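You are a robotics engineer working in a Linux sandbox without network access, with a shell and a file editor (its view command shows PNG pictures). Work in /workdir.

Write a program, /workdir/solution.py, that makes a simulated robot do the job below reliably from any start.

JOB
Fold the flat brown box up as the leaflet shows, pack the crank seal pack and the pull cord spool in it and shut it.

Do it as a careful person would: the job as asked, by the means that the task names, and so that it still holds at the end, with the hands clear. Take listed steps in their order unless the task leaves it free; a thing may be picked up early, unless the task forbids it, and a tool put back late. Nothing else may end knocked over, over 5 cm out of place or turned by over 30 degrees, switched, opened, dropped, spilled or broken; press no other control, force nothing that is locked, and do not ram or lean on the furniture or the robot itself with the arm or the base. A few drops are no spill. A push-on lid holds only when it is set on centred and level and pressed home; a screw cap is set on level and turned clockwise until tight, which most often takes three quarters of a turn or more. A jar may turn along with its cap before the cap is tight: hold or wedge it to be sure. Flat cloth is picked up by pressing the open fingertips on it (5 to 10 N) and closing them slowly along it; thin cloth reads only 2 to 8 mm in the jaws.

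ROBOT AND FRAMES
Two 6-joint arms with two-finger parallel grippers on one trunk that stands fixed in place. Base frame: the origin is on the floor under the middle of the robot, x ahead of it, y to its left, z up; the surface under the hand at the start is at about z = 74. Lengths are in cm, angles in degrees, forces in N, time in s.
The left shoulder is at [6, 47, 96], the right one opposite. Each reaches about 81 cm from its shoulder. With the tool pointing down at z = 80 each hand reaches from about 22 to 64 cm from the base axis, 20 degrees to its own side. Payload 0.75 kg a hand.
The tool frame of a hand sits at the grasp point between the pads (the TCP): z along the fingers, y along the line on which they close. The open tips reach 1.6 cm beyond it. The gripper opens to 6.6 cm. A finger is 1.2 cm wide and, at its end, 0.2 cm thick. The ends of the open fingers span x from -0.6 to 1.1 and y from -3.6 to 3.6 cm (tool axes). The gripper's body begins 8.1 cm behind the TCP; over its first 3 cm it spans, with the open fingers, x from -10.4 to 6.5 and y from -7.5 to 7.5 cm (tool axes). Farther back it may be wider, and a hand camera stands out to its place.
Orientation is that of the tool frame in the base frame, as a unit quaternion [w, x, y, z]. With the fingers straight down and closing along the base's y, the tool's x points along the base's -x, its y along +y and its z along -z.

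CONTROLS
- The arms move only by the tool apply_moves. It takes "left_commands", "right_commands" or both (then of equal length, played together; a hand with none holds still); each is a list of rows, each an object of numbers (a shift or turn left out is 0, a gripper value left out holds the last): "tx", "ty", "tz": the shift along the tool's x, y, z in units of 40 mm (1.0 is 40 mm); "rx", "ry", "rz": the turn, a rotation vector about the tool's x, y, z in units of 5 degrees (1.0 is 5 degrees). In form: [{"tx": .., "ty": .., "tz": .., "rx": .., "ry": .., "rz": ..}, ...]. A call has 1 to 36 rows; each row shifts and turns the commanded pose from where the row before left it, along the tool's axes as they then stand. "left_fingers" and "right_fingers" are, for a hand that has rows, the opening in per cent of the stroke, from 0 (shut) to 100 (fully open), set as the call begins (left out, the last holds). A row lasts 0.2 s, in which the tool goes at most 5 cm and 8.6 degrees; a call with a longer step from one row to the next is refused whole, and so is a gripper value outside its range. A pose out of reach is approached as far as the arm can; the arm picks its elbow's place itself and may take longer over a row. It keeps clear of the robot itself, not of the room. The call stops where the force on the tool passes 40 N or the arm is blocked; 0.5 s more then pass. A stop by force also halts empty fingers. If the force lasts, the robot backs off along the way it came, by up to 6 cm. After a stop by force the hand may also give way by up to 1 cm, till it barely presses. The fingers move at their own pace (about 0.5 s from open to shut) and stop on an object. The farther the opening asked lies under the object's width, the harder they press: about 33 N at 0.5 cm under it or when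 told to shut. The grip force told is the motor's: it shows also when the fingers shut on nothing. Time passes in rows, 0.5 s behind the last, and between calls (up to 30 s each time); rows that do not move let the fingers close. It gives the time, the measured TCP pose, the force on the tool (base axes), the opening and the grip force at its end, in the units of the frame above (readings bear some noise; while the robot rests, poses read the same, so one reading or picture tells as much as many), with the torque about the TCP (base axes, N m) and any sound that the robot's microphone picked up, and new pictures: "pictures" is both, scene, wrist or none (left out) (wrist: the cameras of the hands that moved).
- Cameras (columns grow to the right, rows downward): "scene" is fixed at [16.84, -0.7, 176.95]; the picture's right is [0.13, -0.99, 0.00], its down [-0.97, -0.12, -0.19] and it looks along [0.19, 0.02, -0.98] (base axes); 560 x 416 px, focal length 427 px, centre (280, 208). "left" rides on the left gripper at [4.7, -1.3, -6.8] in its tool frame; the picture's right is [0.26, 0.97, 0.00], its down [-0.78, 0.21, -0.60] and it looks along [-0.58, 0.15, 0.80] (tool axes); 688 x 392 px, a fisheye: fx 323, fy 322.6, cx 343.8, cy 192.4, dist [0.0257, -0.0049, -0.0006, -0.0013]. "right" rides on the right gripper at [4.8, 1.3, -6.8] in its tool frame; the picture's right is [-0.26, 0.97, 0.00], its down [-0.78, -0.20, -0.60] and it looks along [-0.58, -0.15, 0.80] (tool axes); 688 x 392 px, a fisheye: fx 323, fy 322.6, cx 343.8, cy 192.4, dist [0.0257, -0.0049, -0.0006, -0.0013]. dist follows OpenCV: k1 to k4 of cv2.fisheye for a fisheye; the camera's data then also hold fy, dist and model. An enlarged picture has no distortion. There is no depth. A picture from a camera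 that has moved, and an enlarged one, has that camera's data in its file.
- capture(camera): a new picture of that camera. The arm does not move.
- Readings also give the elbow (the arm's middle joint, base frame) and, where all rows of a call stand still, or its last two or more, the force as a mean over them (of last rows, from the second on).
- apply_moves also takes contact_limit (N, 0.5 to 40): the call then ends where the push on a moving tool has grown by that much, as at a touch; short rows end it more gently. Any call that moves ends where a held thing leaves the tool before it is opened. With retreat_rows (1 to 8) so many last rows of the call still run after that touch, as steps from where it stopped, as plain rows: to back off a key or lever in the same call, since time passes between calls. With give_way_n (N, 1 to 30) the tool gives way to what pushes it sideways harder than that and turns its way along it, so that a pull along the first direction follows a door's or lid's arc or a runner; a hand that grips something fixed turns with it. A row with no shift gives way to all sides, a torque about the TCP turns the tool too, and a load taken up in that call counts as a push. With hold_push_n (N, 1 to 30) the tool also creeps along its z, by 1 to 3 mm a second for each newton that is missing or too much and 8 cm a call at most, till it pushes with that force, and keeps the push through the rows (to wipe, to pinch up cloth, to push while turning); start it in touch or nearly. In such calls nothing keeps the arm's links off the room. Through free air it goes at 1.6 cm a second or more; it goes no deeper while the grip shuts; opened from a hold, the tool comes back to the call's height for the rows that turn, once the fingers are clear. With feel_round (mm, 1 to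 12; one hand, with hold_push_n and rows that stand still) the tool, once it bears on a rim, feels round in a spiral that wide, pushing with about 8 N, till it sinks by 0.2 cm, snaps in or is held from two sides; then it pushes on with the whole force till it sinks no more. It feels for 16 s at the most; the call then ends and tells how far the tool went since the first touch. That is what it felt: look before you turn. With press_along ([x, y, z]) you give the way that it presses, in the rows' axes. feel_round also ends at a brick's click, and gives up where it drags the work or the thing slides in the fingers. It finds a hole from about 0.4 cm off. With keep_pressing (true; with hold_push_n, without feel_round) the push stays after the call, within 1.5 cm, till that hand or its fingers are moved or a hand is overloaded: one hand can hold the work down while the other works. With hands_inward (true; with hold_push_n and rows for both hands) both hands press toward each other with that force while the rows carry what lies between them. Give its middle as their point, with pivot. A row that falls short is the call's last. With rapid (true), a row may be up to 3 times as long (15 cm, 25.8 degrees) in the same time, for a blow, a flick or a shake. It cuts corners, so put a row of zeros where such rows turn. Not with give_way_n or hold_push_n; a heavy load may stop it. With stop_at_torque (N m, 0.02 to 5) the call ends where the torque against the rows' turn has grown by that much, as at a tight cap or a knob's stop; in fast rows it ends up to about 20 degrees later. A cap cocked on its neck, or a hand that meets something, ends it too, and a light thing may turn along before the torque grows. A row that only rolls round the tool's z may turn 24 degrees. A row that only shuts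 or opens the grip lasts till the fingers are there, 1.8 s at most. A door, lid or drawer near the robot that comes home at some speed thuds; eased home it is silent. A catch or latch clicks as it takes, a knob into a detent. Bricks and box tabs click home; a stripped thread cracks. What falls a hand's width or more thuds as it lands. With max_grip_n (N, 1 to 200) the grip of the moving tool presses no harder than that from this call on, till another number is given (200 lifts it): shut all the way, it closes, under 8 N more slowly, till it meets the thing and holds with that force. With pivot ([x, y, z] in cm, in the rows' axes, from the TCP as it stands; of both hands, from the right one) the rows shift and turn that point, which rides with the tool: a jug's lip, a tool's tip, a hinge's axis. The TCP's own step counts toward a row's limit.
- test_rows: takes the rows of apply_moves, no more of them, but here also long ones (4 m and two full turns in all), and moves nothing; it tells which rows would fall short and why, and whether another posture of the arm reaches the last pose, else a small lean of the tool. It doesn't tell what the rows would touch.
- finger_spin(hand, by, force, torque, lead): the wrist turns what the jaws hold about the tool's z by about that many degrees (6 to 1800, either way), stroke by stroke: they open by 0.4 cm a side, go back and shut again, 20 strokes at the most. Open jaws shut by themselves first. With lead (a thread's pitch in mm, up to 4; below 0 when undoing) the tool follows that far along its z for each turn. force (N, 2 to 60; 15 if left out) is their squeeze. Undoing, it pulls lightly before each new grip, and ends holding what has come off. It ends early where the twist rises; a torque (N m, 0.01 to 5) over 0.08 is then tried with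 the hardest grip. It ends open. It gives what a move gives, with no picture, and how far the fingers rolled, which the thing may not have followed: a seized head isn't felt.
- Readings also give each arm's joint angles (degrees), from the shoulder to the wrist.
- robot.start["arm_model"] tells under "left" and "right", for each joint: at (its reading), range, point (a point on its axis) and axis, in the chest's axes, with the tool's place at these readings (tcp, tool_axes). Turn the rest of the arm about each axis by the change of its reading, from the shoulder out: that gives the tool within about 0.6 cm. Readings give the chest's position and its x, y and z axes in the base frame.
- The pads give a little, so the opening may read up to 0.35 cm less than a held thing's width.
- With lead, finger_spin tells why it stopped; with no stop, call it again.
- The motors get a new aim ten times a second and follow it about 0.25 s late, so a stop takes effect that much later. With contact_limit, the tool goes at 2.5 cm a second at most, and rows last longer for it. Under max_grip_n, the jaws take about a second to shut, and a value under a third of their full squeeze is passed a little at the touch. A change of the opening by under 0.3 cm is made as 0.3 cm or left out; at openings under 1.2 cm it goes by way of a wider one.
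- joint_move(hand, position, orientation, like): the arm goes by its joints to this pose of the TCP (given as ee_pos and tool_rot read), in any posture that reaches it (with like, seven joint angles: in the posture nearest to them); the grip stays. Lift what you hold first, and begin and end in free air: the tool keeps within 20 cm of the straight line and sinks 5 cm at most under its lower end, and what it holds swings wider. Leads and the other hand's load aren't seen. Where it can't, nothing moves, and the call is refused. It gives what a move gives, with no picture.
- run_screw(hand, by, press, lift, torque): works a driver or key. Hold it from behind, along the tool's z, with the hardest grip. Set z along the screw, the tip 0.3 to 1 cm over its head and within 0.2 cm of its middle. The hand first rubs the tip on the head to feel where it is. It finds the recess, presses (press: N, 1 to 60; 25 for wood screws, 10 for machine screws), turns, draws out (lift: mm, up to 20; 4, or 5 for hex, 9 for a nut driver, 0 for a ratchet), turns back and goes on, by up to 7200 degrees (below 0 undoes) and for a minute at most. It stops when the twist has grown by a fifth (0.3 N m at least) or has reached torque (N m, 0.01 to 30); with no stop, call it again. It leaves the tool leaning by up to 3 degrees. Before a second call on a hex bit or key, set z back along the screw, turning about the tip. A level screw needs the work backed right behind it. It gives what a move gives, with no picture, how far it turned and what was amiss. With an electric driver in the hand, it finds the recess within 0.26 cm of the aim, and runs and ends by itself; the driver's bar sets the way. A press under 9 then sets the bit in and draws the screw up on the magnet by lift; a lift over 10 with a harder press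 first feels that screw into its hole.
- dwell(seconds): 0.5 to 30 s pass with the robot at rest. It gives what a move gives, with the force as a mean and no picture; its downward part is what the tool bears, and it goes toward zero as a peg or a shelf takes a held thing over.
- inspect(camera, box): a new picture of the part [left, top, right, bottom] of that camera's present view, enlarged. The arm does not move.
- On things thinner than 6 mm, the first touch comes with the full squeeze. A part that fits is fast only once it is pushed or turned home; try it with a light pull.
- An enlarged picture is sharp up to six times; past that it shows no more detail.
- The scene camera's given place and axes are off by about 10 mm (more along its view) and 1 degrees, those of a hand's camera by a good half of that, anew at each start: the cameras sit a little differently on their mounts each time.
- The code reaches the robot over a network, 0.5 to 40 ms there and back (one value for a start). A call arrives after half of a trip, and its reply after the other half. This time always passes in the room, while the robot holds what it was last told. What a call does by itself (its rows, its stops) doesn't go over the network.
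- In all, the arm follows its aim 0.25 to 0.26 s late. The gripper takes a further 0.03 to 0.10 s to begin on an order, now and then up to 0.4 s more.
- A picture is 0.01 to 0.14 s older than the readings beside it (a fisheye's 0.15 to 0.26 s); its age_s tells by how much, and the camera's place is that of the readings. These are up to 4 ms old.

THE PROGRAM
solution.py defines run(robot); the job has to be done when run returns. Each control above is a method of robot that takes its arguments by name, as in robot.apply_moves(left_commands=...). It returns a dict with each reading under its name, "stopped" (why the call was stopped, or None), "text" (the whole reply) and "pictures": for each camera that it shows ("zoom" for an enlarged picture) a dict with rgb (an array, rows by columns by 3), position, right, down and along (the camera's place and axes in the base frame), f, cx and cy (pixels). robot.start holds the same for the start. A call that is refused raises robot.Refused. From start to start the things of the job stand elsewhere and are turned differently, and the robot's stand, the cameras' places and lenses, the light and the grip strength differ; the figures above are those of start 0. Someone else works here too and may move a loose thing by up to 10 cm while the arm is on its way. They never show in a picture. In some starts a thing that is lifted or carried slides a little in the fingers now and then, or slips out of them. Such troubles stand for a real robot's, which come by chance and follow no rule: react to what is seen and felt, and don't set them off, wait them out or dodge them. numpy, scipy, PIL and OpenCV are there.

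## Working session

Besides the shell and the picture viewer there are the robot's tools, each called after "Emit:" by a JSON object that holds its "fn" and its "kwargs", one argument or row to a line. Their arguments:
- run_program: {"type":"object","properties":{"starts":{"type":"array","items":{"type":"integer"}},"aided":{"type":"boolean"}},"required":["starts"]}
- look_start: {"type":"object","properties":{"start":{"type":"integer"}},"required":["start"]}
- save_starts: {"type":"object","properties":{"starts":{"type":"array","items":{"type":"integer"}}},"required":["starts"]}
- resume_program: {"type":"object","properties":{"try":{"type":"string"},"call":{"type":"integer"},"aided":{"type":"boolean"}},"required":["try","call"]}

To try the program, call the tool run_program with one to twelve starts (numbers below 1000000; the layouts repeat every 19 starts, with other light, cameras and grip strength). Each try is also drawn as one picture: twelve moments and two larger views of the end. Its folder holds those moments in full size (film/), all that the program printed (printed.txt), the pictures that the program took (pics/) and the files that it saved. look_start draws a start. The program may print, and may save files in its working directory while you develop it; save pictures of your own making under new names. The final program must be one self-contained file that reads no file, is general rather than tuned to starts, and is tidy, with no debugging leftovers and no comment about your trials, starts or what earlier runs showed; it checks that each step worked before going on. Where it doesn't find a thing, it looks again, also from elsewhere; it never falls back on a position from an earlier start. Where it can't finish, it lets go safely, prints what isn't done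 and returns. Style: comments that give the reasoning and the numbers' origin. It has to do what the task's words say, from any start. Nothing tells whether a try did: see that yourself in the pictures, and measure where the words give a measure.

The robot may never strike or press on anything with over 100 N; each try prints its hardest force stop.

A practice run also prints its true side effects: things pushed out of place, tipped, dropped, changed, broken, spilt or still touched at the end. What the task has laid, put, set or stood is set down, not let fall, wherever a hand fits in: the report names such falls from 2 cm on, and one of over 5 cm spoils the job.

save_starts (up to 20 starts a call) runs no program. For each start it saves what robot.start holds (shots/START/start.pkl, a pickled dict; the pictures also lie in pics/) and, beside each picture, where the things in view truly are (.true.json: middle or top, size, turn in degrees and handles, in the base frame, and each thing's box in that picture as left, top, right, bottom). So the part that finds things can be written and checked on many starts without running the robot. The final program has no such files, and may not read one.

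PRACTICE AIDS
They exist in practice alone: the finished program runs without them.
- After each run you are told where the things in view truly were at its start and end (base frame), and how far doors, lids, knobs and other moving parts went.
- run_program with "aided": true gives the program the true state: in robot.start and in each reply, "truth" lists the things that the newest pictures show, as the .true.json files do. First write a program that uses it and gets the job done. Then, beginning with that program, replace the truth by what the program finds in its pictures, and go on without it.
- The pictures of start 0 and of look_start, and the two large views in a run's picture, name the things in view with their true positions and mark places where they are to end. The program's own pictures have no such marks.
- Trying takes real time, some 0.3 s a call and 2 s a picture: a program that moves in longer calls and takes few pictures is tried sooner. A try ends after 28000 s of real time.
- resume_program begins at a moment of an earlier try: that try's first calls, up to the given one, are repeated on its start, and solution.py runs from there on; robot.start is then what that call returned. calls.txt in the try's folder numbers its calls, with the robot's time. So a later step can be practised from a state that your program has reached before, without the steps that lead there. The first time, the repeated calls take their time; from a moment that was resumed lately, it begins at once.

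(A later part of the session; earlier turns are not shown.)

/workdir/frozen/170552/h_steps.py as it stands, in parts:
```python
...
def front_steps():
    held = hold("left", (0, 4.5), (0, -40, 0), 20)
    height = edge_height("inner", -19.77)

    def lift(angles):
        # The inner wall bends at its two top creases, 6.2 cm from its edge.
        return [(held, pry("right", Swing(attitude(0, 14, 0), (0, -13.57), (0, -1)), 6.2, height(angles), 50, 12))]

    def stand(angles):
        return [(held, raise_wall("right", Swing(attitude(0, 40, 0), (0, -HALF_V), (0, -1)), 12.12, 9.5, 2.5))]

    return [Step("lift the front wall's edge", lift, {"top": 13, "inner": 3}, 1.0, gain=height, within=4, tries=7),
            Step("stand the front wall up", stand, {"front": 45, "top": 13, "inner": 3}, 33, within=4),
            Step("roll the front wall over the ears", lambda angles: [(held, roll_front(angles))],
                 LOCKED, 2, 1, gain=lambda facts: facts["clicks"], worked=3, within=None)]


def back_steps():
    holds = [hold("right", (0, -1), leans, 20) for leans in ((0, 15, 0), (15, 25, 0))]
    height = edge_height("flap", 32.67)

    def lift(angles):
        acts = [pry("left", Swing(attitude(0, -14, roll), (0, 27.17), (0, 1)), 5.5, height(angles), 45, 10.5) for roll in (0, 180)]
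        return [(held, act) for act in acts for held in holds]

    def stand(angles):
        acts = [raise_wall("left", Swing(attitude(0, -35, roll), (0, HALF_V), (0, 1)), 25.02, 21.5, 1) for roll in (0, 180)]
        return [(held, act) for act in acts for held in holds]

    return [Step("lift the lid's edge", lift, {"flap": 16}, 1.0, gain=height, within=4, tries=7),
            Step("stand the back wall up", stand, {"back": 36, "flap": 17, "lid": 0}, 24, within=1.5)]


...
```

```bash
cd /workdir && cat src/b_arm.py | sed -n 1,200p; cat src/dev.py | sed -n 1,120p; cat dev/mk.sh; sed -n 348,354p runs/057_start16/calls.txt | cut -c1-300; ls runs/057_start16
```

```text
from a_math import *  #dev


# ---------------------------------------------------------------- the arms

# Links as robot.start["arm_model"] gives them with all joints at zero (cm).
UPPER_ARM, FOREARM, HAND = vec(5.955, 0, 30), 30.0, 19.97
UPPER, KINK = norm(UPPER_ARM), atan2d(UPPER_ARM[0], UPPER_ARM[2])
JOINT_LOW, JOINT_HIGH = vec(-175, -104, 2, -175, -105, -175), vec(175, 70, 178, 175, 126, 175)
# A joint stops short of its aim by its friction, and sags by a bias that differs from day to
# day (degrees, at 7 N m on the shoulder; both grow with that load, see Arm.expected_lag).
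JOINT_FRICTION, JOINT_BIAS = vec(0.13, 1.06, 0.37, 0.13, 0.24, 0.2), vec(0.06, 0.3, 0, -0.27, 0.08, 0.2)
# N m per degree, from pressing on the table.
JOINT_STIFFNESS = vec(2.5, 4.8, 3.3, 1.5, 3.0, 1.0)
# Middle of the shut fingers' end, in the tool frame.
TIP = vec(0.41, 0, 1.6)
OPEN = 6.6
# Expected size of an arm's errors: six joint offsets (degrees; the task gives 2 to 6 for the
# tool), the camera's shift (cm) and turn on its mount, and the shoulder's sag per N m.
ERROR_SPREAD = vec(1.5, 1.5, 1.5, 4, 3, 4, 0.5, 0.5, 0.6, 0.4, 0.4, 0.4, 0.1)


def spare(q):
    """How far joint angles stay from the limits, the straight wrist and the stretched elbow.

    In cm of the tool's way; 4 degrees at the wrist count as 1 cm.
    """
    degrees = np.minimum(np.minimum(q - JOINT_LOW, JOINT_HIGH - q).min(-1) - 3, q[..., 4] - 8)
    return np.minimum(degrees / 4, (UPPER + FOREARM) * (cosd(5.5) - cosd((q[..., 2] - KINK) / 2)))


class Arm:
    """One arm: kinematics, the errors of its readings, and the lag of its soft joints.

    "Motor" angles are those that the robot reads and aims at; "true" ones differ from
    them by offsets that are measured with the hand's camera (see Job.calibrate).
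    """

    def __init__(self, name, start):
        self.name = name
        self.side = SIDE[name]
        self.shoulder = vec(start["chest position"]) + vec(start["arm_model"][name]["point"][1])
        # The left arm counts its three roll joints the other way round.
        self.signs = vec(-1, 1, 1, -1, 1, -1) if name == "left" else np.ones(6)
        self.errors = np.zeros(len(ERROR_SPREAD))
        self.bias, self.bias_count = JOINT_BIAS.copy(), np.ones(6)
        self.read(start)
        self.resync()
        # The hand rests beside the work or over the robot's deck: where it least hides the table
        # from the fixed camera.
        eye = vec(start["pictures"]["scene"]["position"])
        sight = unit(vec(38, 0, TABLE) - eye)
        rests = [self.ik((vec(x, y * self.side, 108), attitude(0, 0, roll * self.side))) for x, y, roll in ((30, 36, 0), (11, 22, -60))]
        self.rest = max(rests, key=lambda q: norm(np.cross(self.chain(q)[1] - eye, sight)))

    def chain(self, q):
        """Elbow, wrist centre and tool axes at joint angles q."""
        waist = rot_z(q[0])
        fore = waist @ rot_y(q[1] + q[2])
        elbow = self.shoulder + waist @ rot_y(q[1]) @ UPPER_ARM
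        return elbow, elbow + fore[:, 2] * FOREARM, fore @ rot_z(q[3]) @ rot_y(q[4]) @ rot_z(q[5])

    def fk(self, q):
        _, wrist, R = self.chain(q)
        return wrist + R[:, 2] * HAND, R

    def ik(self, pose, near=None):
        """Joint angles (elbow up, wrist bent forward) for a TCP pose, or for a stack of poses.

        A pose that is too far gives a straight elbow.
        """
        p, R = pose
        w = p - R[..., 2] * HAND - self.shoulder
        c = np.clip(((w * w).sum(-1) - UPPER ** 2 - FOREARM ** 2) / (2 * UPPER * FOREARM), -1, 1)
        bend, waist = np.degrees(np.arccos(c)), atan2d(w[..., 1], w[..., 0])
        shoulder = (atan2d(np.hypot(w[..., 0], w[..., 1]), w[..., 2]) - KINK
                    - atan2d(FOREARM * sind(bend), UPPER + FOREARM * c))
        # The tool's axes, seen from the forearm.
        pitch, turn = (shoulder + bend + KINK)[..., None], waist[..., None]
        out = R[..., 0, :] * cosd(turn) + R[..., 1, :] * sind(turn)
        x = out * cosd(pitch) - R[..., 2, :] * sind(pitch)
        y = R[..., 1, :] * cosd(turn) - R[..., 0, :] * sind(turn)
        z = out * sind(pitch) + R[..., 2, :] * cosd(pitch)
        q = np.stack([waist, shoulder, bend + KINK, atan2d(y[..., 2], x[..., 2]),
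                      np.degrees(np.arccos(np.clip(z[..., 2], -1, 1))), atan2d(z[..., 1], -z[..., 0])], -1)
        if near is not None:
            q[..., 3::2] += 360 * np.round((near - q)[..., 3::2] / 360)
        return q

    def load(self, q):
        """Rough gravity torque on the shoulder, N m (three lumped links of under 1 kg)."""
        elbow, wrist, R = self.chain(q)
        out = vec(cosd(q[0]), sind(q[0]), 0)
        moment = 0.95 * elbow + 1.35 * wrist + 7.2 * R[:, 2] - 2.3 * self.shoulder
        return max(0.098 * moment @ out, 2.5)

    def offsets(self, q, errors=None):
        e = self.errors if errors is None else errors
        return e[:6] + vec(0, e[12] * (self.load(q) - 8), 0, 0, 0, 0)

    def true_pose(self, q=None, errors=None):
        q = self.q if q is None else q
        return self.fk(q + self.offsets(q, errors))

    def mount(self, errors=None):
        """The camera's pose in the tool frame."""
        e = self.errors if errors is None else errors
        s = self.side
        nominal = axes((-0.5767, 0.1529 * s, 0.8025), (-0.7758, 0.2053 * s, -0.5966))
        return nudge((vec(4.75, -1.26 * s, -6.76), nominal), e[6:12])

    def camera_pose(self, q=None, errors=None):
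        return compose(self.true_pose(q, errors), self.mount(errors))

    def motor_angles(self, pose, near=None):
        """Motor angles that put the TCP truly at the pose; None where the joints can't."""
        q = self.ik(pose, near)
        q = q - self.offsets(q)
        return q if spare(q) >= 0 else None

    def read(self, reply):
        n = self.name
        w, x, y, z = reply[n + "_tool_rot"]
        self.read_pose = vec(reply[n + "_ee_pos"]), Rotation.from_quat([x, y, z, w]).as_matrix()
        self.q = vec(reply[n + "_joint angles"])[[0, 1, 3, 4, 5, 6]] * self.signs
        # The pose is read more finely than the angles (0.1 mm against 0.1 degree).
        fine = self.ik(self.read_pose, self.q)
        if np.abs(fine - self.q).max() < 1:
            self.q = (self.q + fine) / 2
        self.force = vec(reply[n + "_contact_force"])
        self.opening = reply[n + "_opening"]

    def resync(self):
        """The robot's commanded pose has become the measured one (start, or after a stop)."""
        self.command, self.goal, self.aim = self.read_pose, self.q.copy(), self.q.copy()
        self.heading, self.push, self.pushed = np.zeros(6), np.zeros(3), self.q.copy()

    def expected_lag(self, q):
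        """Where the joints come to rest against their aim, in free air."""
        extra = vec(0, self.load(q) - 7, 0, 0, 0, 0)
        return self.bias + 0.155 * extra - self.heading * (JOINT_FRICTION + 0.08 * extra)

    def astray(self):
        """In free air the hand comes to within half a centimetre of its goal."""
        return norm(self.fk(self.q)[0] - self.fk(self.goal)[0]) > 1

    def learn_lag(self, moved):
        """After a move through free air, update the bias of the joints that moved clearly."""
        clear = (np.abs(moved) > 1.5) & (np.abs(self.heading) == 1)
        self.bias_count = np.minimum(self.bias_count + clear, 6)
        self.bias += clear * (self.q - self.aim - self.expected_lag(self.q)) / self.bias_count

    def yielding(self, q, force):
        """How far beyond q the joints have to be aimed for the fingertips to push with this force."""
        def tips(x):
            p, R = self.fk(x)
            return p + R @ TIP
        return force @ jacobian(tips, q)[1] * np.degrees(0.01) / JOINT_STIFFNESS

    def rows(self, path):
        """apply_moves rows for a list of (motor angles, push), aimed ahead by the joints' lag."""
        out = []
        p, R = self.command
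        for q, push in path:
            pushed = q + self.yielding(q, push) if push.any() else q
            self.heading = np.clip(self.heading + (pushed - self.pushed) / 0.1, -1, 1)
            self.goal, self.push, self.pushed, self.aim = q, push, pushed, pushed - self.expected_lag(q)
            p1, R1 = self.fk(self.aim)
            shift, turn = R.T @ (p1 - p), rotvec(R.T @ R1)
            # A row may go 5 cm and 8.6 degrees; the rest is made up in the next one.
            k = min(1, 4.9 / max(norm(shift), 1e-9), 8.4 / max(norm(turn), 1e-9))
            shift, turn = k * shift, k * turn
            values = np.r_[shift / 4, turn / 5]
            out.append({key: float(v) for key, v in zip(("tx", "ty", "tz", "rx", "ry", "rz"), values)})
            p, R = p + R @ shift, R @ rot(turn)
        self.command = p, R
        return out

    def straight(self, q, pose, speed, turn=7.0):
        """Motor angles, one a row, from q to a true pose; the fingertips go in a straight line."""
        p0, R0 = self.true_pose(q)
        t0, t1 = p0 + R0 @ TIP, pose[0] + pose[1] @ TIP
        d = rotvec(R0.T @ pose[1])
        n = max(1, int(np.ceil(max(norm(t1 - t0) / speed, norm(d) / turn) - 1e-3)))
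        path = []
        for i in range(1, n + 1):
            R = R0 @ rot(d * i / n)
            q = self.motor_angles((t0 + (t1 - t0) * i / n - R @ TIP, R), q)
            if q is None:
                raise Trouble(f"the {self.name} hand cannot reach {np.round(pose[0], 1)}")
            path.append(q)
        return path

    def sweep(self, q0, q1, speed=4.0, turn=7.5):
        """Motor angles, one a row, that go evenly in every joint from q0 to q1."""
        poses = [self.fk(q0 + (q1 - q0) * t) for t in np.linspace(0, 1, 7)]
        pace = max(max(norm(a[0] - b[0]) / speed, norm(rotvec(a[1].T @ b[1])) / turn)
                   for a, b in zip(poses, poses[1:]))
        n = max(1, int(np.ceil(6 * pace)))
        return [(q0 + (q1 - q0) * i / n, np.zeros(3)) for i in range(1, n + 1)]
"""development hooks: logging, truth, checkpoints"""
import numpy as np,pickle,json,builtins,cv2,os,time,traceback
np.set_printoptions(precision=2,suppress=True,linewidth=250)
def log(*a):
    with open('log.txt','a') as f: print(*a,file=f)
builtins.log=log
NAMES={'front wall':'front','wall top':'top','inner wall':'inner','back wall':'back','lid wing':'wing','lid flap':'flap'}
class Proxy:
    def __init__(s,robot,n0=0):
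        s._r=robot; s.start=robot.start; s.Refused=robot.Refused; s.n=n0; s.T={}; s.A={}; s.fresh=set(); s.t=robot.start.get('time_s',0); s.note(robot.start)
    def note(s,r):
        s.t=r.get('time_s',s.t)
        for t in r.get('truth') or []:
            s.T[t['name']]=t
            if 'now' in t and t['name'].startswith('flat'):
                n=t['name'][15:]; m='+' if n.startswith('right') else '-' if n.startswith('left') else ''
                n=n.replace('right ','').replace('left ',''); n=NAMES.get(n,n)+m; s.A[n]=t['now']; s.fresh.add(n)
    def place(s,name='flat brown box'):
        t=s.T.get(name); return None if t is None else np.array([*t['centre'][:2],t['yaw']])
    def __getattr__(s,k):
        f=getattr(s._r,k)
        def call(**kw):
            s.n+=1; r=f(**kw); s.note(r); return r
        return call
def short(n): return n.replace('front ear','fe').replace('back ear','be')
def trace(rig,paths):
    from f_rig import compose,invert,on_table,TIP
    r=rig.reply; ex=[l[:200] for l in r['text'].split('\n') if not l.startswith(('left_','right_','time_s','chest','left joints','right joints','stops so','truth'))and l.strip()]
    s='#%d t%.0f n%d'%(rig.robot.n,r['time_s'],len(next(iter(paths.values()))))
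    for h in paths:
        a=rig.arms[h]; B=invert(on_table(rig.scene.place)); p,R=compose(B,a.true_pose(a.goal)); g=p+R@TIP
        s+=f' {h[0].upper()}{g} e{(lambda t:t[0]+t[1]@TIP)(compose(B,a.true_pose()))-g} F{np.round(B[1]@a.force).astype(int)} o{a.opening:.1f}'
    rb=rig.robot; old=getattr(rb,'oldA',{}) if 'oldA' in rb.__dict__ else {}
    ch={short(k):v for k,v in rb.A.items() if abs(v-old.get(k,0))>1}
    if ch: s+=' '+' '.join('%s=%.0f'%kv for kv in ch.items()); rb.oldA={**old,**{k:v for k,v in rb.A.items() if short(k) in ch}}
    P=rb.place()
    if P is not None and ('oldP' not in rb.__dict__ or np.abs((P-rb.oldP)/(1,1,4)).max()>.29): s+=' box%s'%P; rb.oldP=P
    log(s,*ex)
builtins.trace=trace
def overlay(v,state,name=None):
    from f_rig import silhouette,match_silhouette,nudge,CREASES,ANGLES
    pose=nudge(v.box_pose(state),v.slack); A=dict(zip(CREASES,state[ANGLES])); im=(255*(v.picture.rgb/255).clip(0,1)**.75).astype('u1')
    for x in silhouette(v.picture,pose,A)[2]: cv2.circle(im,tuple(np.int32(np.round(x))),1,(255,0,0),-1)
    for x in match_silhouette(v.picture,pose,A,2)[2]: cv2.circle(im,tuple(np.int32(np.round(x))),1,(0,255,0),-1)
    if name: os.makedirs('ov',exist_ok=True); cv2.imwrite('ov/'+name+'.jpg',im[...,::-1])
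    return im
def dev_seen(eyes,views,state,cov,surprise,fitting,misfit):
    from f_rig import PLACE,ANGLES,CREASES,INDEX
    rb=eyes.rig.robot; P=rb.place(); sd=np.sqrt(np.diag(cov))
    s='SEEN #%d %s s%d fit%d mis%.1f %s'%(rb.n,'+'.join(v.camera[0].upper() for v in views),surprise,fitting,misfit,state[PLACE])
    if P is not None: s+=' d%s'%(state[PLACE]-P)
    for c in CREASES:
        a=state[INDEX[c]]; t=rb.A.get(c); was=eyes.scene.doubt(c)
        if was>2.9 or abs(a-eyes.scene.state[INDEX[c]])>1.5 or (t is not None and abs(a-t)>2.5): s+=' %s %.1f~%.1f'%(short(c),a,sd[INDEX[c]])+('(%.1f)'%t if t is not None else '')
    log(s,'cpu%.0f'%time.process_time())
    for v in views: overlay(v,state,'%04d_%d%s'%(rb.n,surprise,v.camera))
builtins.dev_seen=dev_seen
def dev_spotted(eyes,name,views,found):
    P=eyes.rig.robot.place(name); old=eyes.room.things.get(name)
    if len(views)>1 or old is None or found and found[1]>.45 and np.linalg.norm((found[0]-old)[:2])>1:
        log('SPOT #%d'%eyes.rig.robot.n,name[-5:],'+'.join(v.camera[0].upper() for v in views),found and (found[0],round(float(found[1]),2)),P)
builtins.dev_spotted=dev_spotted
def checkpoint(job):
    rig=job.rig; rb=rig.robot; os.makedirs('cp',exist_ok=True)
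    d=dict(state=job.scene.state,cov=job.scene.cov,arms={h:a.__dict__ for h,a in rig.arms.items()},room=job.room.__dict__,clicks=rig.clicks,holding=rig.holding,todo=[s.name for s in job.todo],parked=job.planner.parked,locked=job.scene.locked,n=rb.n,T=rb.T,A=rb.A)
    pickle.dump(d,open('cp/%d.pkl'%rb.n,'wb'))
    log('\nSTEP',job.todo[0].name,'call',rb.n,'t%.0f'%rb.t,'cpu%.0f'%time.process_time(),{short(k):round(v) for k,v in rb.A.items() if abs(v)>1})
builtins.checkpoint=checkpoint
def resume(robot,run,call):
    from l_job import Job,all_steps
    d=pickle.load(open(f'/workdir/runs/{run}/cp/{call}.pkl','rb')); rb=Proxy(robot,call); now=rb.start
    rb.start=pickle.load(open(f'/workdir/runs/{run}/start.pkl','rb')); pickle.dump(rb.start,open('start.pkl','wb'))
    job=Job(rb); rig=job.rig; rb.T={**d['T'],**rb.T}; rb.A={**d['A'],**rb.A}
    for h,a in rig.arms.items(): a.__dict__.update({k:v for k,v in d['arms'][h].items() if k!='rest'})
    job.scene.adopt(d['state']); job.scene.cov=d['cov']; job.room.__dict__.update(d['room']); rig.clicks=d['clicks']; rig.holding=d['holding']; job.planner.parked=d['parked']; job.scene.locked=d.get('locked',set())
    S={s.name:s for s in all_steps()}; job.todo=[S[n] for n in d['todo']]; return job
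def main(robot,run=None,call=None,steps=None,fresh=None):
    import l_job
    if robot.start['time_s']<.5 and run is not None: run,steps=None,fresh
    try:
        if run is None:
            pickle.dump({k:v for k,v in robot.start.items()},open('start.pkl','wb')); rb=Proxy(robot)
            if steps is None: return l_job.run(rb)
            job=l_job.Job(rb); job.attempt(job.begin)
        else:
            if not isinstance(run,str):
                T=lambda r,c: float([l.split()[1] for l in open(f'/workdir/runs/{r}/calls.txt') if l.split()[0]==str(c)][0])
                run,call=min(run,key=lambda rc: abs(T(*rc)-robot.start['time_s']))
            job=resume(robot,run,call)
        stop=len(job.todo)-(99 if steps is None else steps); real=checkpoint
        def cp(j):
            real(j)
            if len(j.todo)<=stop: raise SystemExit
        builtins.checkpoint=cp
        try: job.attempt(job.work); job.attempt(job.rig.clear_away); print('left',len(job.todo)); job.rig.take(job.rig.robot.dwell(seconds=20)); job.rig.views('scene'); log('FINAL',job.rig.robot.A)
        except SystemExit: pass
    except Exception:
        log(traceback.format_exc()); print(traceback.format_exc()[-600:])
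    finally: log('END cpu%.0f'%time.process_time())
# usage: mk.sh "args of dev.main"   -> dev solution.py working on a frozen copy of src
n=$(date +%H%M%S); mkdir -p /workdir/frozen; rm -rf /workdir/frozen/$n; cp -r /workdir/src /workdir/frozen/$n
cat > /workdir/solution.py <<F
import sys
sys.path.insert(0,'/workdir/frozen/$n')
import dev
def run(robot): dev.main(robot,$1)
F
348 627.2 s capture
349 627.2 s capture
350 629.2 s apply_moves
351 630.3 s apply_moves
352 631.6 s apply_moves
353 632.5 s apply_moves
354 633.5 s apply_moves
calls.txt
cp
film
film.png
log.txt
ov
pics
printed.txt
solution.py
start.pkl
```

```bash
cd /workdir && for n in 4 6 7 9 10 13 15 16 17 18; do echo "$n: $(grep RESULT runs/057_start$n/log.txt | sed -e 's/RESULT //' -e 's/ True//' -e 's/the //g' -e 's/fold in //' -e 's/lift /L/' -e 's/fold up /F/' -e "s/front wall's edge/fw/" -e "s/lid's edge/lid/" -e 's/stand /S/' -e 's/ wall up//' -e 's/roll front wall over ears/roll/' -e 's/ side//' -e 's/turn up /T/' | tr '\n' ';')"; done; for n in 4 7 13; do grep -B7 -A3 TROUBLE runs/057_start$n/log.txt | cut -c1-170 | head -30; done
```

```text
4: Lfar None 0.5;Lfar 10.0;Lfar 33.8;Ffar 90.6;Lnear 11.5;Lnear 32.4;Fnear 87.7;far front ear 89.8;near front ear 90.2;far back ear 86.9;near back ear 86.9;Lfw 2.3;Sfront 44.7;roll 2;Llid 1.5;Sback 37.2;Tfar wing 67.2;far wing 96.3;Tnear wing 67.7;near wing 94.5;lid's flap 57.6;shut lid 177.3;
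6: Lfar 7.7;Lfar 34.9;Ffar 92.7;Lnear 11.0;Lnear 30.9;Fnear 91.2;far front ear 87.8;near front ear 89.9;far back ear 87.5;near back ear 87.0;Lfw 2.0;Sfront 45.1;roll 2;Llid 0.5;Llid 2.1;Sback 36.5;Tfar wing 67.0;far wing 93.2;Tnear wing 67.6;near wing 89.1;near wing 92.0;lid's flap 57.4;shut lid 177.3;
7: Lnear 11.6;Lnear 31.4;Fnear 88.8;Lfar 11.5;Lfar None 13.1;Lfar 32.8;Ffar 92.0;far front ear 87.4;near front ear 89.6;far back ear 87.0;near back ear 87.0;Lfw 2.0;Sfront 46.0;roll 2;Llid 0.2;Llid 0.2;Llid 0.2;Llid 0.2;Llid 0.2;Llid 0.2;Llid 0.2;
9: Lfar 11.7;Lfar 33.5;Ffar 93.2;Lnear 4.4;Lnear 12.8;Lnear 31.7;Fnear 88.0;far front ear 89.9;near front ear 87.1;far back ear 86.3;near back ear 86.9;Lfw 2.1;Sfront 45.4;roll 2;Llid 1.9;Sback 37.3;Tfar wing 67.1;far wing 94.0;Tnear wing 67.2;near wing 92.1;lid's flap 57.1;shut lid 177.4;
10: Lfar 10.4;Lfar 36.2;Ffar 90.2;Lnear 13.5;Lnear 30.9;Fnear 90.7;far front ear 89.3;near front ear 88.5;far back ear 86.7;near back ear 87.0;Lfw 2.1;Sfront 49.4;roll 2;Llid 0.2;Llid 0.2;Llid 0.2;Llid 0.2;Llid 0.2;Llid 0.2;Llid 0.2;
13: Lnear 8.7;Lnear 32.0;Fnear 89.2;Lfar 11.9;Lfar None 11.0;Lfar 32.3;Ffar 91.9;far front ear 87.0;near front ear 89.7;far back ear 87.4;near back ear 86.9;Lfw 2.2;Sfront 45.7;roll 2;Llid 1.5;Sback 38.6;Tfar wing 67.2;far wing 97.2;Tnear wing 67.3;near wing 90.6;lid's flap 57.9;shut lid 176.9;
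15: Lfar 9.9;Lfar 34.3;Ffar 92.4;Lnear 10.9;Lnear 32.3;Fnear 88.7;far front ear 87.8;near front ear 89.9;far back ear 86.5;near back ear 87.0;Lfw 1.3;Sfront 45.9;roll 2;Llid 0.5;Llid 2.2;Sback 37.3;Tfar wing 67.9;far wing 93.1;Tnear wing 66.7;near wing 98.5;lid's flap 58.2;shut lid 177.4;
16: Lfar 11.2;Lfar 33.0;Ffar 91.7;Lnear 5.2;Lnear 11.9;Lnear 31.4;Fnear 87.7;far front ear 90.2;near front ear 90.2;far back ear 87.0;near back ear 87.0;Lfw 2.2;Sfront 44.2;roll 2;Llid None 0.0;Llid None 0.0;Llid 1.4;Sback 37.6;Tfar wing 67.4;far wing 95.1;Tnear wing 67.7;near wing 95.4;lid's flap 57.0;shut lid 177.4;
17: Lfar 8.0;Lfar 32.7;Ffar 91.1;Lnear 14.7;Lnear 31.4;Fnear 89.2;far front ear 87.1;near front ear 90.2;far back ear 86.6;near back ear 87.0;Lfw 2.2;Sfront 45.3;roll 2;Llid 1.1;Sback 39.6;Tfar wing 67.5;far wing 96.9;Tnear wing 67.3;near wing 96.2;lid's flap 58.7;shut lid 177.1;
18: Lfar 8.9;Lfar 34.1;Ffar 91.3;Lnear 7.0;Lnear 9.4;Lnear 31.6;Fnear 90.1;far front ear 88.1;near front ear 89.6;far back ear 86.2;near back ear 86.6;Lfw 1.8;Sfront 45.3;roll 2;Llid 1.4;Sback 37.8;Tfar wing 67.6;far wing 92.6;Tnear wing 67.5;near wing 92.9;lid's flap 58.1;shut lid 173.0;shut lid 177.1;
#52 t137 n11 R[-3.5 -3.   0.3] e[ 0.09 -0.11  0.05] F[10 12 22] o0.0
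#53 t140 n13 L[11.99  1.63  9.77] e[ 0.1   0.55 -0.41] F[-5  5  1] o6.6
SEEN #56 S+L s0 fit249 mis0.0 [33.83  7.25  9.37] d[0.83 0.05 0.37] cpu34
#57 t143 n4 L[11.59  1.63  1.97] e[-0.11  0.28 -0.25] F[ 2 -1  3] o6.6
#58 t144 n3 L[11.59  1.63  0.77] e[-0.07  0.3   0.06] F[ 1  3 14] o6.5
#59 t146 n5 L[11.19  1.63  0.77] e[0.2  0.45 0.04] F[21 -3 15] o6.6
#60 t148 n19 L[10.42  1.63  3.65] e[ 0.4   0.35 -2.42] F[-1  0  1] o6.6 box[32.6  7.  10. ] stopped in row 7 (right hand): the force on the tool passed its limit at 40 N 
TROUBLE the left hand was stopped (stopped in row 7 (right hand): the force on the tool passed its limit at 40 N (the readings are from after the stop); the commanded pos
#61 t148 n1 R[-3.55 -2.97  0.3 ] e[-0.24 -0.25  0.05] F[ 2  2 19] o0.0 L[10.83  1.98  1.23] e[ 0.2   0.14 -0.08] F[-2  2  0] o6.6
#62 t149 n2 L[10.83  1.98  1.23] e[ 0.22  0.14 -0.06] F[-2  2 -1] o6.6
#63 t150 n4 L[11.62  3.18  4.97] e[ 0.36 -0.1   0.13] F[ 6 -7 -2] o6.6
#118 t254 n11 R[-3.5 -3.   0.3] e[-0.38  0.52  1.05] F[ 2  8 37] o0.0 side-=74 fe-=-19 fe+=1 box[39.5 13.  11. ]
#119 t255 n1 L[11.99  1.63  9.77] e[ 0.18 -0.03  0.09] F[ 8 -6 -1] o6.6
SEEN #122 S+L s0 fit282 mis0.2 [39.17 13.25 10.72] d[-0.33  0.35  0.72] side- 88.7~0.4(73.5) fe- -20.9~0.2(-17.7) cpu51
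#123 t258 n4 L[11.47  1.63  1.97] e[-0.26  0.06 -0.17] F[-7  5  2] o6.6 fe-=-17
#124 t259 n3 L[11.47  1.63  0.77] e[-0.1  -0.   -0.06] F[-7  5  3] o6.6 side-=73 be-=-22
#125 t260 n5 L[11.07  1.63  0.77] e[-0.33 -0.07 -0.12] F[18 -2 10] o6.6 be-=-21 fe-=-15
#126 t261 n25 L[7.77 1.63 4.86] e[ 2.88  0.24 -4.12] F[-5  5  1] o6.6 be-=-18 box[39.2 13.  11. ] stopped in row 3 (right hand): the force on the tool passed its limit at
TROUBLE the left hand was stopped (stopped in row 3 (right hand): the force on the tool passed its limit at 46 N (the readings are from after the stop); the commanded pos
#127 t262 n1 R[-4.29 -3.43  0.3 ] e[-0.85  0.54  0.94] F[ 1  8 24] o0.0 L[10.65  1.88  0.74] e[ 0.2  -0.14  0.1 ] F[ 3 -2 -2] o6.6
#128 t263 n2 L[10.65  1.88  0.74] e[ 0.17 -0.18  0.11] F[ 2 -2  0] o6.6
#129 t264 n4 L[11.44  3.06  4.48] e[-0.12 -0.18  0.08] F[ 1 -1 -4] o6.6
--
#498 t811 n3 L[-0.   29.87  0.8 ] e[-0.09  0.08 -0.06] F[1 2 6] o6.6
#499 t812 n4 L[-0.   29.47  0.8 ] e[-0.08  0.14 -0.05] F[-5 13 14] o6.6
#500 t817 n23 L[-0.   27.86  4.54] e[0.06 0.86 0.03] F[-2 15 -2] o6.6 lid=9 flap=9 box[ 34.2  -1.7 -10. ]
#501 t819 n7 L[-0.   30.37  2.8 ] e[-0.01 -0.04  0.06] F[ 6 -2 -3] o6.6 lid=-0 flap=1
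#502 t821 n4 L[-0.   30.37  9.8 ] e[-0.02  0.11 -0.13] F[-1  0 -4] o6.6
SEEN #505 S+L s0 fit287 mis0.2 [ 33.94  -1.31 -10.2 ] d[-0.26  0.39 -0.2 ] flap 2.0~1.1(1.1) be- 87.1~3.0(87.4) cpu93
RESULT lift the lid's edge True 0.2
TROUBLE failed to lift the lid's edge
#506 t825 n12 R[ 0.22 -1.2   8.87] e[-0.08  0.02 -0.07] F[ 0 -1 -3] o0.0 box[ 34.  -2. -11.]
#507 t827 n7 L[-10.98  36.86  32.33] e[-0.08  0.08 -0.25] F[ 0  0 -4] o6.6
#508 t830 n12 R[  1.91 -34.42  32.54] e[0.1  0.2  0.02] F[3 3 2] o6.6
#138 t285 n11 R[-3.5 -3.   0.3] e[0.17 0.12 1.16] F[ 4  4 39] o0.0 side-=75 box[35.3 16.9 16. ]
#139 t286 n1 L[11.99  1.63  9.77] e[-0.07 -0.16  0.06] F[ 7 -6 -2] o6.6
SEEN #142 S+L s0 fit181 mis0.8 [35.4  16.33 15.2 ] d[ 0.1  -0.57 -0.8 ] side- 88.9~0.6(74.5) cpu50
#143 t289 n4 L[11.48  1.63  1.97] e[-0.32 -0.23  0.02] F[1 0 2] o6.6 side-=74 fe-=-22
#144 t290 n3 L[11.48  1.63  0.77] e[-0.32 -0.09  0.07] F[-3  2  5] o6.6
#145 t292 n5 L[11.08  1.63  0.77] e[-0.27 -0.02  0.07] F[18 -1 12] o6.6 fe-=-20
#146 t293 n25 L[7.77 1.63 4.92] e[ 2.73 -0.13 -3.67] F[0 1 2] o6.6 fe-=-16 side+=13 box[34.9 16.8 15. ] stopped in row 4 (right hand): the force on the tool passed its li
TROUBLE the left hand was stopped (stopped in row 4 (right hand): the force on the tool passed its limit at 45 N (the readings are from after the stop); the commanded pos
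#147 t294 n1 R[-4.42 -3.24  0.3 ] e[-0.36  0.35  1.17] F[-3 -4 26] o0.0 L[10.5   1.5   1.24] e[ 0.12  0.06 -0.02] F[ 3 -2 -1] o6.6
#148 t295 n2 L[10.5   1.5   1.24] e[ 0.1   0.08 -0.05] F[ 4 -2  0] o6.6 side-=73
#149 t296 n4 L[11.29  2.74  4.97] e[-0.12  0.24 -0.33] F[ 2 -3 -4] o6.6
--
SLIDE [34.38 15.49 14.08] -> [39.5  6.   0. ] [39.5  6.   0. ] 18 ('left', array([-8.67,  1.59,  6.5 ])) []
#208 t407 n11 R[ -4.1  -17.84   9.04] e[-0.22  0.12 -0.03] F[-1  0 -3] o0.0 front=-0 inner=0 box[34.2 15.9 15. ]
#209 t412 n22 R[-17.76 -49.93  32.27] e[-0.06  0.08 -0.44] F[5 2 2] o6.6
#210 t415 n13 L[-8.68  2.   10.5 ] e[ 0.18 -0.06 -0.31] F[ 3 -6 -2] o3.0
SEEN #213 S+L s0 fit242 mis8.9 [34.19 15.38 13.73] d[-0.01 -0.52 -1.27] side- 90.0~0.7(76.2) fe- -24.4~0.2(-18.9) cpu58
#214 t418 n4 L[-8.66  2.    4.9 ] e[0.27 0.04 0.8 ] F[-2  9 32] o3.0
#215 t420 n3 L[-8.66  2.    4.9 ] e[ 0.51 -0.14  0.96] F[-1  9 28] o0.0 side-=91 box[34.5 15.8 15. ]
TROUBLE the left hand's grip reads 0.0 cm
#216 t420 n1 L[-8.15  1.86  5.86] e[0.21 0.01 0.05] F[ 0 -4 -2] o0.0 side-=89
#217 t422 n2 L[-8.15  1.86  5.86] e[0.28 0.04 0.06] F[ 1 -3 -2] o3.0 side-=82
#218 t423 n4 L[-8.23  1.92  9.86] e[ 0.19  0.21 -0.41] F[-1  0 -5] o3.0
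```

```bash
cd /workdir && sed -n '/STEP lift the far/,/STEP fold up the far/p' runs/057_start7/log.txt | cut -c1-190 | head -50; ls runs/057_start7/ov | grep -E "01(0|1|2)"; grep -n "def hand_balls" -B22 -A32 src/e_room.py
```

```text
STEP lift the far side call 91 t211 cpu47 {'side-': 88, 'be-': -21, 'fe-': -21}
PLAN 4.44 [38.95 13.14 12.35] () [0.02 0.02  inf  inf 0.1  0.1   inf  inf 0.18 0.18  inf  inf 0.26 0.26  inf  inf]
WAY 0 left 0.019109157221045163
#92 t214 n9 L[-4.03 25.25 32.33] e[-0.02 -0.09  0.15] F[ 2 -4  4] o6.6
#93 t218 n14 R[-3.5 -3.   9. ] e[-0.35 -0.01 -0.06] F[-7 -7  2] o0.0
SEEN #96 S+R s0 fit354 mis1.5 [38.84 13.16 12.45] d[-0.36  0.36  0.45] cpu48
#97 t220 n4 R[-3.5 -3.   1.5] e[-0.33  0.17 -0.12] F[-5 -6  2] o0.0
#98 t223 n11 R[-3.5 -3.   0.3] e[-0.37  0.13  0.02] F[12 11 22] o0.0 box[39.1 12.8 12. ]
#99 t226 n13 L[11.99  1.63  9.77] e[-0.17  0.06 -0.06] F[-6  6  0] o6.6
SEEN #102 S+L s0 fit282 mis0.0 [38.81 13.3  12.44] d[-0.29  0.5   0.44] cpu48
#103 t229 n4 L[11.59  1.63  1.97] e[ 0.07 -0.16  0.08] F[ 3 -1  2] o6.6
#104 t230 n3 L[11.59  1.63  0.77] e[-0.24  0.04 -0.14] F[-2  4  6] o6.6
#105 t232 n5 L[11.19  1.63  0.77] e[-0.13  0.08 -0.11] F[21 -3 12] o6.6
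#106 t236 n19 L[10.42  1.63  3.65] e[-0.34  0.29 -0.11] F[17 -2 -1] o6.6 side+=30 box[38.8 12.7 13. ]
#107 t238 n7 L[12.09  1.63  2.77] e[-0.19 -0.05 -0.03] F[-8  5  1] o6.6 side+=12
#108 t240 n4 L[12.09  1.63  9.77] e[ 0.17 -0.05  0.1 ] F[ 0  1 -3] o6.6
SEEN #111 S+L s0 fit283 mis0.0 [38.55 13.2  13.06] d[-0.25  0.5   0.06] side+ 11.5~0.9(12.5) cpu49
RESULT lift the far side True 11.5
PLAN 4.42 [38.55 13.2  13.06] () [0.02 0.02  inf  inf 0.1  0.1   inf  inf 0.18 0.18  inf  inf 0.26 0.26  inf  inf]
WAY 1 left 0.02
#112 t245 n13 R[-3.9  -3.02  8.84] e[-0.37  0.07 -0.03] F[-1 -1 -4] o0.0 box[38.7 12.4 13. ]
#113 t248 n14 R[-3.5 -3.   9. ] e[-0.14  0.31  0.16] F[ 7  6 -4] o0.0
SEEN #116 S+R s0 fit353 mis0.9 [38.31 12.8  12.94] d[-0.39  0.4  -0.06] cpu50
#117 t251 n4 R[-3.5 -3.   1.5] e[0.09 0.2  0.34] F[-6 -6  8] o0.0
#118 t254 n11 R[-3.5 -3.   0.3] e[-0.38  0.52  1.05] F[ 2  8 37] o0.0 side-=74 fe-=-19 fe+=1 box[39.5 13.  11. ]
#119 t255 n1 L[11.99  1.63  9.77] e[ 0.18 -0.03  0.09] F[ 8 -6 -1] o6.6
SEEN #122 S+L s0 fit282 mis0.2 [39.17 13.25 10.72] d[-0.33  0.35  0.72] side- 88.7~0.4(73.5) fe- -20.9~0.2(-17.7) cpu51
#123 t258 n4 L[11.47  1.63  1.97] e[-0.26  0.06 -0.17] F[-7  5  2] o6.6 fe-=-17
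#124 t259 n3 L[11.47  1.63  0.77] e[-0.1  -0.   -0.06] F[-7  5  3] o6.6 side-=73 be-=-22
#125 t260 n5 L[11.07  1.63  0.77] e[-0.33 -0.07 -0.12] F[18 -2 10] o6.6 be-=-21 fe-=-15
#126 t261 n25 L[7.77 1.63 4.86] e[ 2.88  0.24 -4.12] F[-5  5  1] o6.6 be-=-18 box[39.2 13.  11. ] stopped in row 3 (right hand): the force on the tool passed its limit at 46 N (the readings 
TROUBLE the left hand was stopped (stopped in row 3 (right hand): the force on the tool passed its limit at 46 N (the readings are from after the stop); the commanded pose is now the measure
#127 t262 n1 R[-4.29 -3.43  0.3 ] e[-0.85  0.54  0.94] F[ 1  8 24] o0.0 L[10.65  1.88  0.74] e[ 0.2  -0.14  0.1 ] F[ 3 -2 -2] o6.6
#128 t263 n2 L[10.65  1.88  0.74] e[ 0.17 -0.18  0.11] F[ 2 -2  0] o6.6
#129 t264 n4 L[11.44  3.06  4.48] e[-0.12 -0.18  0.08] F[ 1 -1 -4] o6.6
#130 t266 n6 L[11.83  3.66 11.34] e[ 0.01 -0.21  0.27] F[-2 -1 -4] o6.6
#131 t267 n3 L[11.83  3.66 14.34] e[ 0.04 -0.08  0.26] F[-2  1 -4] o6.6 side-=72
#132 t270 n13 R[-5.22 -2.92  9.7 ] e[-0.15  0.35  0.31] F[ 4  5 -3] o0.0 be-=-15 fe-=-14
SEEN #135 S+L s0 fit289 mis0.2 [38.61 13.34 10.4 ] d[-0.39  0.44  0.4 ] side+ 13.1~1.0(12.6) side- 88.7~0.8(72.0) fe- -20.8~0.2(-13.6) be- -21.0~0.2(-14.6) cpu51
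RESULT lift the far side None 13.1
PLAN 4.4 [38.61 13.34 10.4 ] () [0.01 0.03  inf  inf 0.09 0.11  inf  inf 0.17 0.19  inf  inf 0.25 0.27  inf  inf]
WAY 4 left 0.09209303147174472
#136 t275 n13 R[-3.5 -3.   9. ] e[-0.24  0.08 -0.01] F[-7 -7  0] o0.0
SEEN #139 S+R s0 fit319 mis13.4 [38.61 13.2  10.49] d[-0.39  0.3   0.49] side- 88.5~0.4(72.0) fe- -20.8~0.2(-13.6) be- -20.9~0.2(-14.6) cpu52
#140 t278 n4 R[-3.5 -3.   1.5] e[-0.43  0.02 -0.17] F[-5 -7  2] o0.0
#141 t281 n11 R[-3.5 -3.   0.3] e[-0.07  0.11  0.05] F[14 15 22] o0.0 side-=73 fe-=-15 box[38.9 12.8 10. ]
#142 t287 n25 L[11.99  1.63  9.77] e[-0.06 -0.31 -0.04] F[-4  3  1] o6.6
SEEN #145 S+L s0 fit283 mis1.6 [38.59 13.02 10.32] d[-0.31  0.32  0.32] side- 88.5~0.4(73.3) fe- -20.8~0.2(-15.0) be- -20.9~0.2(-14.9) cpu53
#146 t290 n4 L[11.45  1.63  1.97] e[ 0.1  -0.21  0.34] F[ 2 -1  2] o6.6
#147 t291 n3 L[11.45  1.63  0.77] e[-0.13 -0.11 -0.03] F[-5  6  3] o6.6
0010_0left.jpg
0102_0left.jpg
0102_0scene.jpg
0111_0left.jpg
0111_0scene.jpg
0116_0right.jpg
0116_0scene.jpg
0122_0left.jpg
0122_0scene.jpg
3-
4-# ---------------------------------------------------------------- keeping clear
5-
6-def finger_balls(opening, depths):
7-    """Points (as balls of no size) on both fingers' long edges, so far behind their ends."""
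8-    d = vec(depths)[:, None]
9-    x = np.hstack([-0.08 - 0.353 * d, 0.9 + 0.208 * d])
10-    y = opening / 2 + np.hstack([0.096 * d, 0.256 + 0.41 * d])
11-    return np.array([(x[k, i], s * y[k, j], 1.6 - d[k, 0], 0)
12-                     for k in range(len(d)) for i in (0, 1) for j in (0, 1) for s in (1, -1)])
13-
14-
15-@functools.lru_cache(None)
16-def hand_shape(hand, opening):
17-    """Balls (x, y, z, radius in the tool frame) that cover the fingers, rail, camera, motor and wrist."""
18-    balls = [(x, s * (opening / 2 + 1.5), z, 1.3) for s in (1, -1) for x in (-1.3, 0, 1.5) for z in (-5, -7)]
19-    balls += [(x, y, -9.1, 1.3) for x in (-0.8, 0.8) for y in np.linspace(-6.5, 6.5, 7)]
20-    balls += [(5.3, -1.3 * SIDE[hand], -8.3, 1.2), (3.2, -1.3 * SIDE[hand], -9, 1.0)]
21-    balls += [(-1.2, 0, -12, 3.2), (-5.2, 0, -13, 2.0), (-8.7, 0, -12.3, 3.0), (0, 0, -16.3, 4.2), (0, 0, -20, 3.6)]
22-    return np.vstack([balls, finger_balls(opening, np.arange(0, 5.7, 0.8))])
23-
24-
25:def hand_balls(hand, pose, opening):
26-    balls = hand_shape(hand, round(opening, 1))
27-    return np.c_[pose[0] + balls[:, :3] @ pose[1].T, balls[:, 3]]
28-
29-
30-def arm_balls(arm, q, opening):
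31-    """The hand and forearm at motor angles q as balls in the base frame."""
32-    elbow, wrist, R = arm.chain(q + arm.offsets(q))
33-    t = np.linspace(0.15, 1, 7)[:, None]
34-    return np.vstack([hand_balls(arm.name, (wrist + R[:, 2] * HAND, R), opening),
35-                      np.c_[wrist + t * (elbow - wrist), np.full(7, 3.4)]])
36-
37-
38-def ball_gaps(balls, others):
39-    return (cdist(balls[:, :3], others[:, :3]) - others[:, 3]).min(1) - balls[:, 3]
40-
41-
42-def deck_gaps(points):
43-    """The robot refuses to bring a hand within x < 17.9 and z < 83.5, where its own deck is."""
44-    dx, dz = points[..., 0] - 17.9, points[..., 2] - 83.5
45-    return np.where((dx > 0) | (dz > 0), np.hypot(np.maximum(dx, 0), np.maximum(dz, 0)), np.maximum(dx, dz))
46-
47-
48-def thing_gaps(name, place, points):
49-    p, R = on_table(place)
50-    local = (points - p) @ R
51-    if name == PACK:
52-        aside = np.linalg.norm(np.maximum(np.abs(local[..., :2]) - (5, 2.5), 0), axis=-1)
53-    else:
54-        aside = np.maximum(np.linalg.norm(local[..., :2], axis=-1) - 2.6, 0)
55-    return np.hypot(aside, np.maximum(local[..., 2] - 2, 0))
56-
57-
```

```bash
cd /workdir && cat src/i_plan.py
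```

```text
from h_steps import *  #dev


# ---------------------------------------------------------------- where to work
#
# The arms reach each step only with the box in some places, so it is slid about between steps.
# Margins are in cm, below 0 where something can't be done. Sliding the box once costs 1.

PLACES = grid(np.arange(23, 52, 1.5), np.arange(-14, 31, 2), np.arange(-45, 46, 7.5))
COMPASS = np.array([(cosd(a), sind(a)) for a in range(0, 360, 20)])
PARKING_COST = 2.0


def outermost(balls):
    """Of each layer 2.5 cm thick, the balls that stand out farthest to some side."""
    level = np.round(balls[:, 2] / 2.5)
    layers = [balls[level == z] for z in np.unique(level)]
    return np.vstack([layer[np.unique((layer[:, :2] @ COMPASS.T + layer[:, 3:]).argmax(0))] for layer in layers])


def strain(margin):
    return np.where(margin < 0, np.inf, 0.08 * np.maximum(3 - margin, 0) ** 2)


def apart(a, b, degrees=3):
    """How far places lie apart, with so many degrees of turn counting as 1 cm."""
    return np.linalg.norm((a - b) / (1, 1, degrees), axis=-1)


class Planner:
    def __init__(self, rig):
        self.rig, self.room = rig, rig.room
        self.maps, self.things = {}, {}
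        self.parked = []    # a thing's name for each time that it was moved aside
        self.bans = []    # a step and a test for the places from which it has proved impossible

    def reach(self, hand, poses, places):
        """Margins of the joints through these poses of a thing, for each of its places."""
        arm, margins = self.rig.arms[hand], np.full(len(places), np.inf)
        alive, q = np.arange(len(places)), None
        for (p, R), _ in poses:
            some = places[alive]
            q = arm.ik((placed(some, p[None])[:, 0], turned(some, R.T).swapaxes(1, 2)), q)
            margins[alive] = np.minimum(margins[alive], spare(q - arm.errors[:6]) - 0.5)
            keep = margins[alive] >= 0
            alive, q = alive[keep], q[keep]
        return margins

    def thing_margins(self, balls, places):
        """Margins from each loose thing, as a row for each."""
        balls = balls[balls[:, 2] - balls[:, 3] < 3]
        points = placed(places, balls[:, :3])
        return np.array([(thing_gaps(*thing, points) - balls[:, 3]).min(1, initial=99) - 1.3
                         for thing in self.room.things.items()]).reshape(-1, len(places))

    def act_margins(self, act, places):
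        """An act's margins for the arms and what is fixed, and those from the loose things."""
        margins, loose = np.full(len(places), np.inf), np.full((len(self.room.things), len(places)), np.inf)
        for hand in act.starts:
            margins = np.minimum(margins, self.reach(hand, act.poses(hand), places))
            alive, balls = margins >= 0, act.balls(hand)
            if alive.any():
                loose[:, alive] = np.minimum(loose[:, alive], self.thing_margins(balls, places[alive]))
                balls = outermost(balls) if alive.sum() > 50 else balls
                gaps = self.room.fixed_gaps(placed(places[alive], balls[:, :3])) - balls[:, 3]
                margins[alive] = np.minimum(margins[alive], gaps.min(1) - 0.3)
        return margins, loose

    def on_table_by(self, points, places):
        return -outside_by(self.room.table, placed(places, points)).max(1)

    def card_margins(self, angles, places):
        """The same for the box itself. Flat card may hang over the table's edge or lie under the deck."""
        balls = flat_points(np.vstack(folded(COVERS, angles)))
        margins = np.minimum(self.on_table_by(RIMS[0], places) + 3,
                             self.room.leaflet_gaps(placed(places, outermost(balls)[:, :3])).min(1) - 0.5)
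        high = balls[balls[:, 2] > 2.3]
        if len(high):
            margins = np.minimum(margins, deck_gaps(placed(places, outermost(high)[:, :3])).min(1) - 0.5)
        thin = balls[np.unique(np.round(balls / 2.5), axis=0, return_index=True)[1]]
        return margins, self.thing_margins(thin, places)

    def weigh(self, step, angles, places, care=0.0):
        """The ways to do a step, the cost of each at each place, and where each loose thing blocks it.

        `care` is kept in hand (cm), for a box that will come to lie only near the place.
        """
        before, after = self.card_margins(angles, places), self.card_margins({**angles, **step.result}, places)
        card, card_loose = np.minimum(before[0], after[0]), np.minimum(before[1], after[1])
        for banned, test in self.bans:
            card[test(places) & (banned is step)] = -1
        some = card >= 0
        ways, costs, blocked, known = step.ways(angles), [], [], {}
        for held, act in ways:
            margins, loose = card.copy(), card_loose.copy()
            if held and ball_gaps(held.balls(held.hand, -1), act.balls(act.hand)).min() < 0.8:
                margins[:] = -1
            else:
                for part in filter(None, (held, act)):
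                    if part not in known:
                        known[part] = self.act_margins(part, places[some])
                    margins[some] = np.minimum(margins[some], known[part][0])
                    loose[:, some] = np.minimum(loose[:, some], known[part][1])
            if held:
                margins = np.minimum(margins, self.on_table_by(held.poses(held.hand)[-1][0][0][None], places) + 1)
            costs.append(strain(margins) + 0.5 * (margins < care / 2) + 0.02 * len(costs))
            blocked.append(loose < care)
        return ways, np.array(costs), dict(zip(self.room.things, np.swapaxes(blocked, 0, 1)))

    def without(self, weighed, gone):
        """The costs of the ways if these things are out of the way."""
        _, costs, blocked = weighed
        return np.where(np.any([blocked[name] for name in self.room.things if name not in gone], 0), np.inf, costs)

    def chart(self, steps, angles):
        """Weigh each step at all PLACES, anew whenever a loose thing has moved."""
        if any(apart(place, self.things.get(name, 0), 10) > 1.5 for name, place in self.room.things.items()):
            self.maps, self.things = {}, dict(self.room.things)
        for step in steps:
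            if step not in self.maps:
                self.maps[step] = self.weigh(step, angles, PLACES, 0.8)
            angles = {**angles, **step.result}

    def rule_out(self, step, middle, radius, degrees=3):
        self.bans.append((step, lambda places: apart(places, middle, degrees) < radius))
        self.maps.pop(step, None)

    def itinerary(self, steps, here, place, gone):
        """The cost of all steps and the box's place for each; `here` weighs the first at its present place."""
        values = [np.zeros(len(PLACES))]
        for i in reversed(range(len(steps))):
            packed = [step.name for step in steps[:i + 1]]
            own = self.without(self.maps[steps[i]], [*gone, *packed]).min(0)
            values.insert(0, own + np.minimum(values[0], 1 + values[0].min()))
        places, totals = [], []
        for now, later in zip(values, values[1:]):
            nearest = apart(PLACES, place).argmin()
            staying = now[nearest]
            if not places:
                staying = self.without(here, [*gone, steps[0].name]).min() + min(later[nearest], 1 + later.min())
            moving = 1 + now + 0.02 * apart(PLACES, place)
            place = PLACES[moving.argmin()] if moving.min() < staying else place
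            places.append(place)
            totals.append(min(moving.min(), staying))
        return totals[0], places

    def plan(self, steps, angles, place):
        """The cheapest course: its cost, the box's place for each step, and the things to move aside first."""
        self.chart(steps, angles)
        here, courses = self.weigh(steps[0], angles, place[None]), []
        for count in range(len(self.room.things) + 1):
            for gone in itertools.combinations(self.room.things, count):
                cost, places = self.itinerary(steps, here, place, gone)
                courses.append((cost + PARKING_COST * sum(1 + self.parked.count(name) for name in gone), places, gone))
        return min(courses, key=lambda course: course[0])
```

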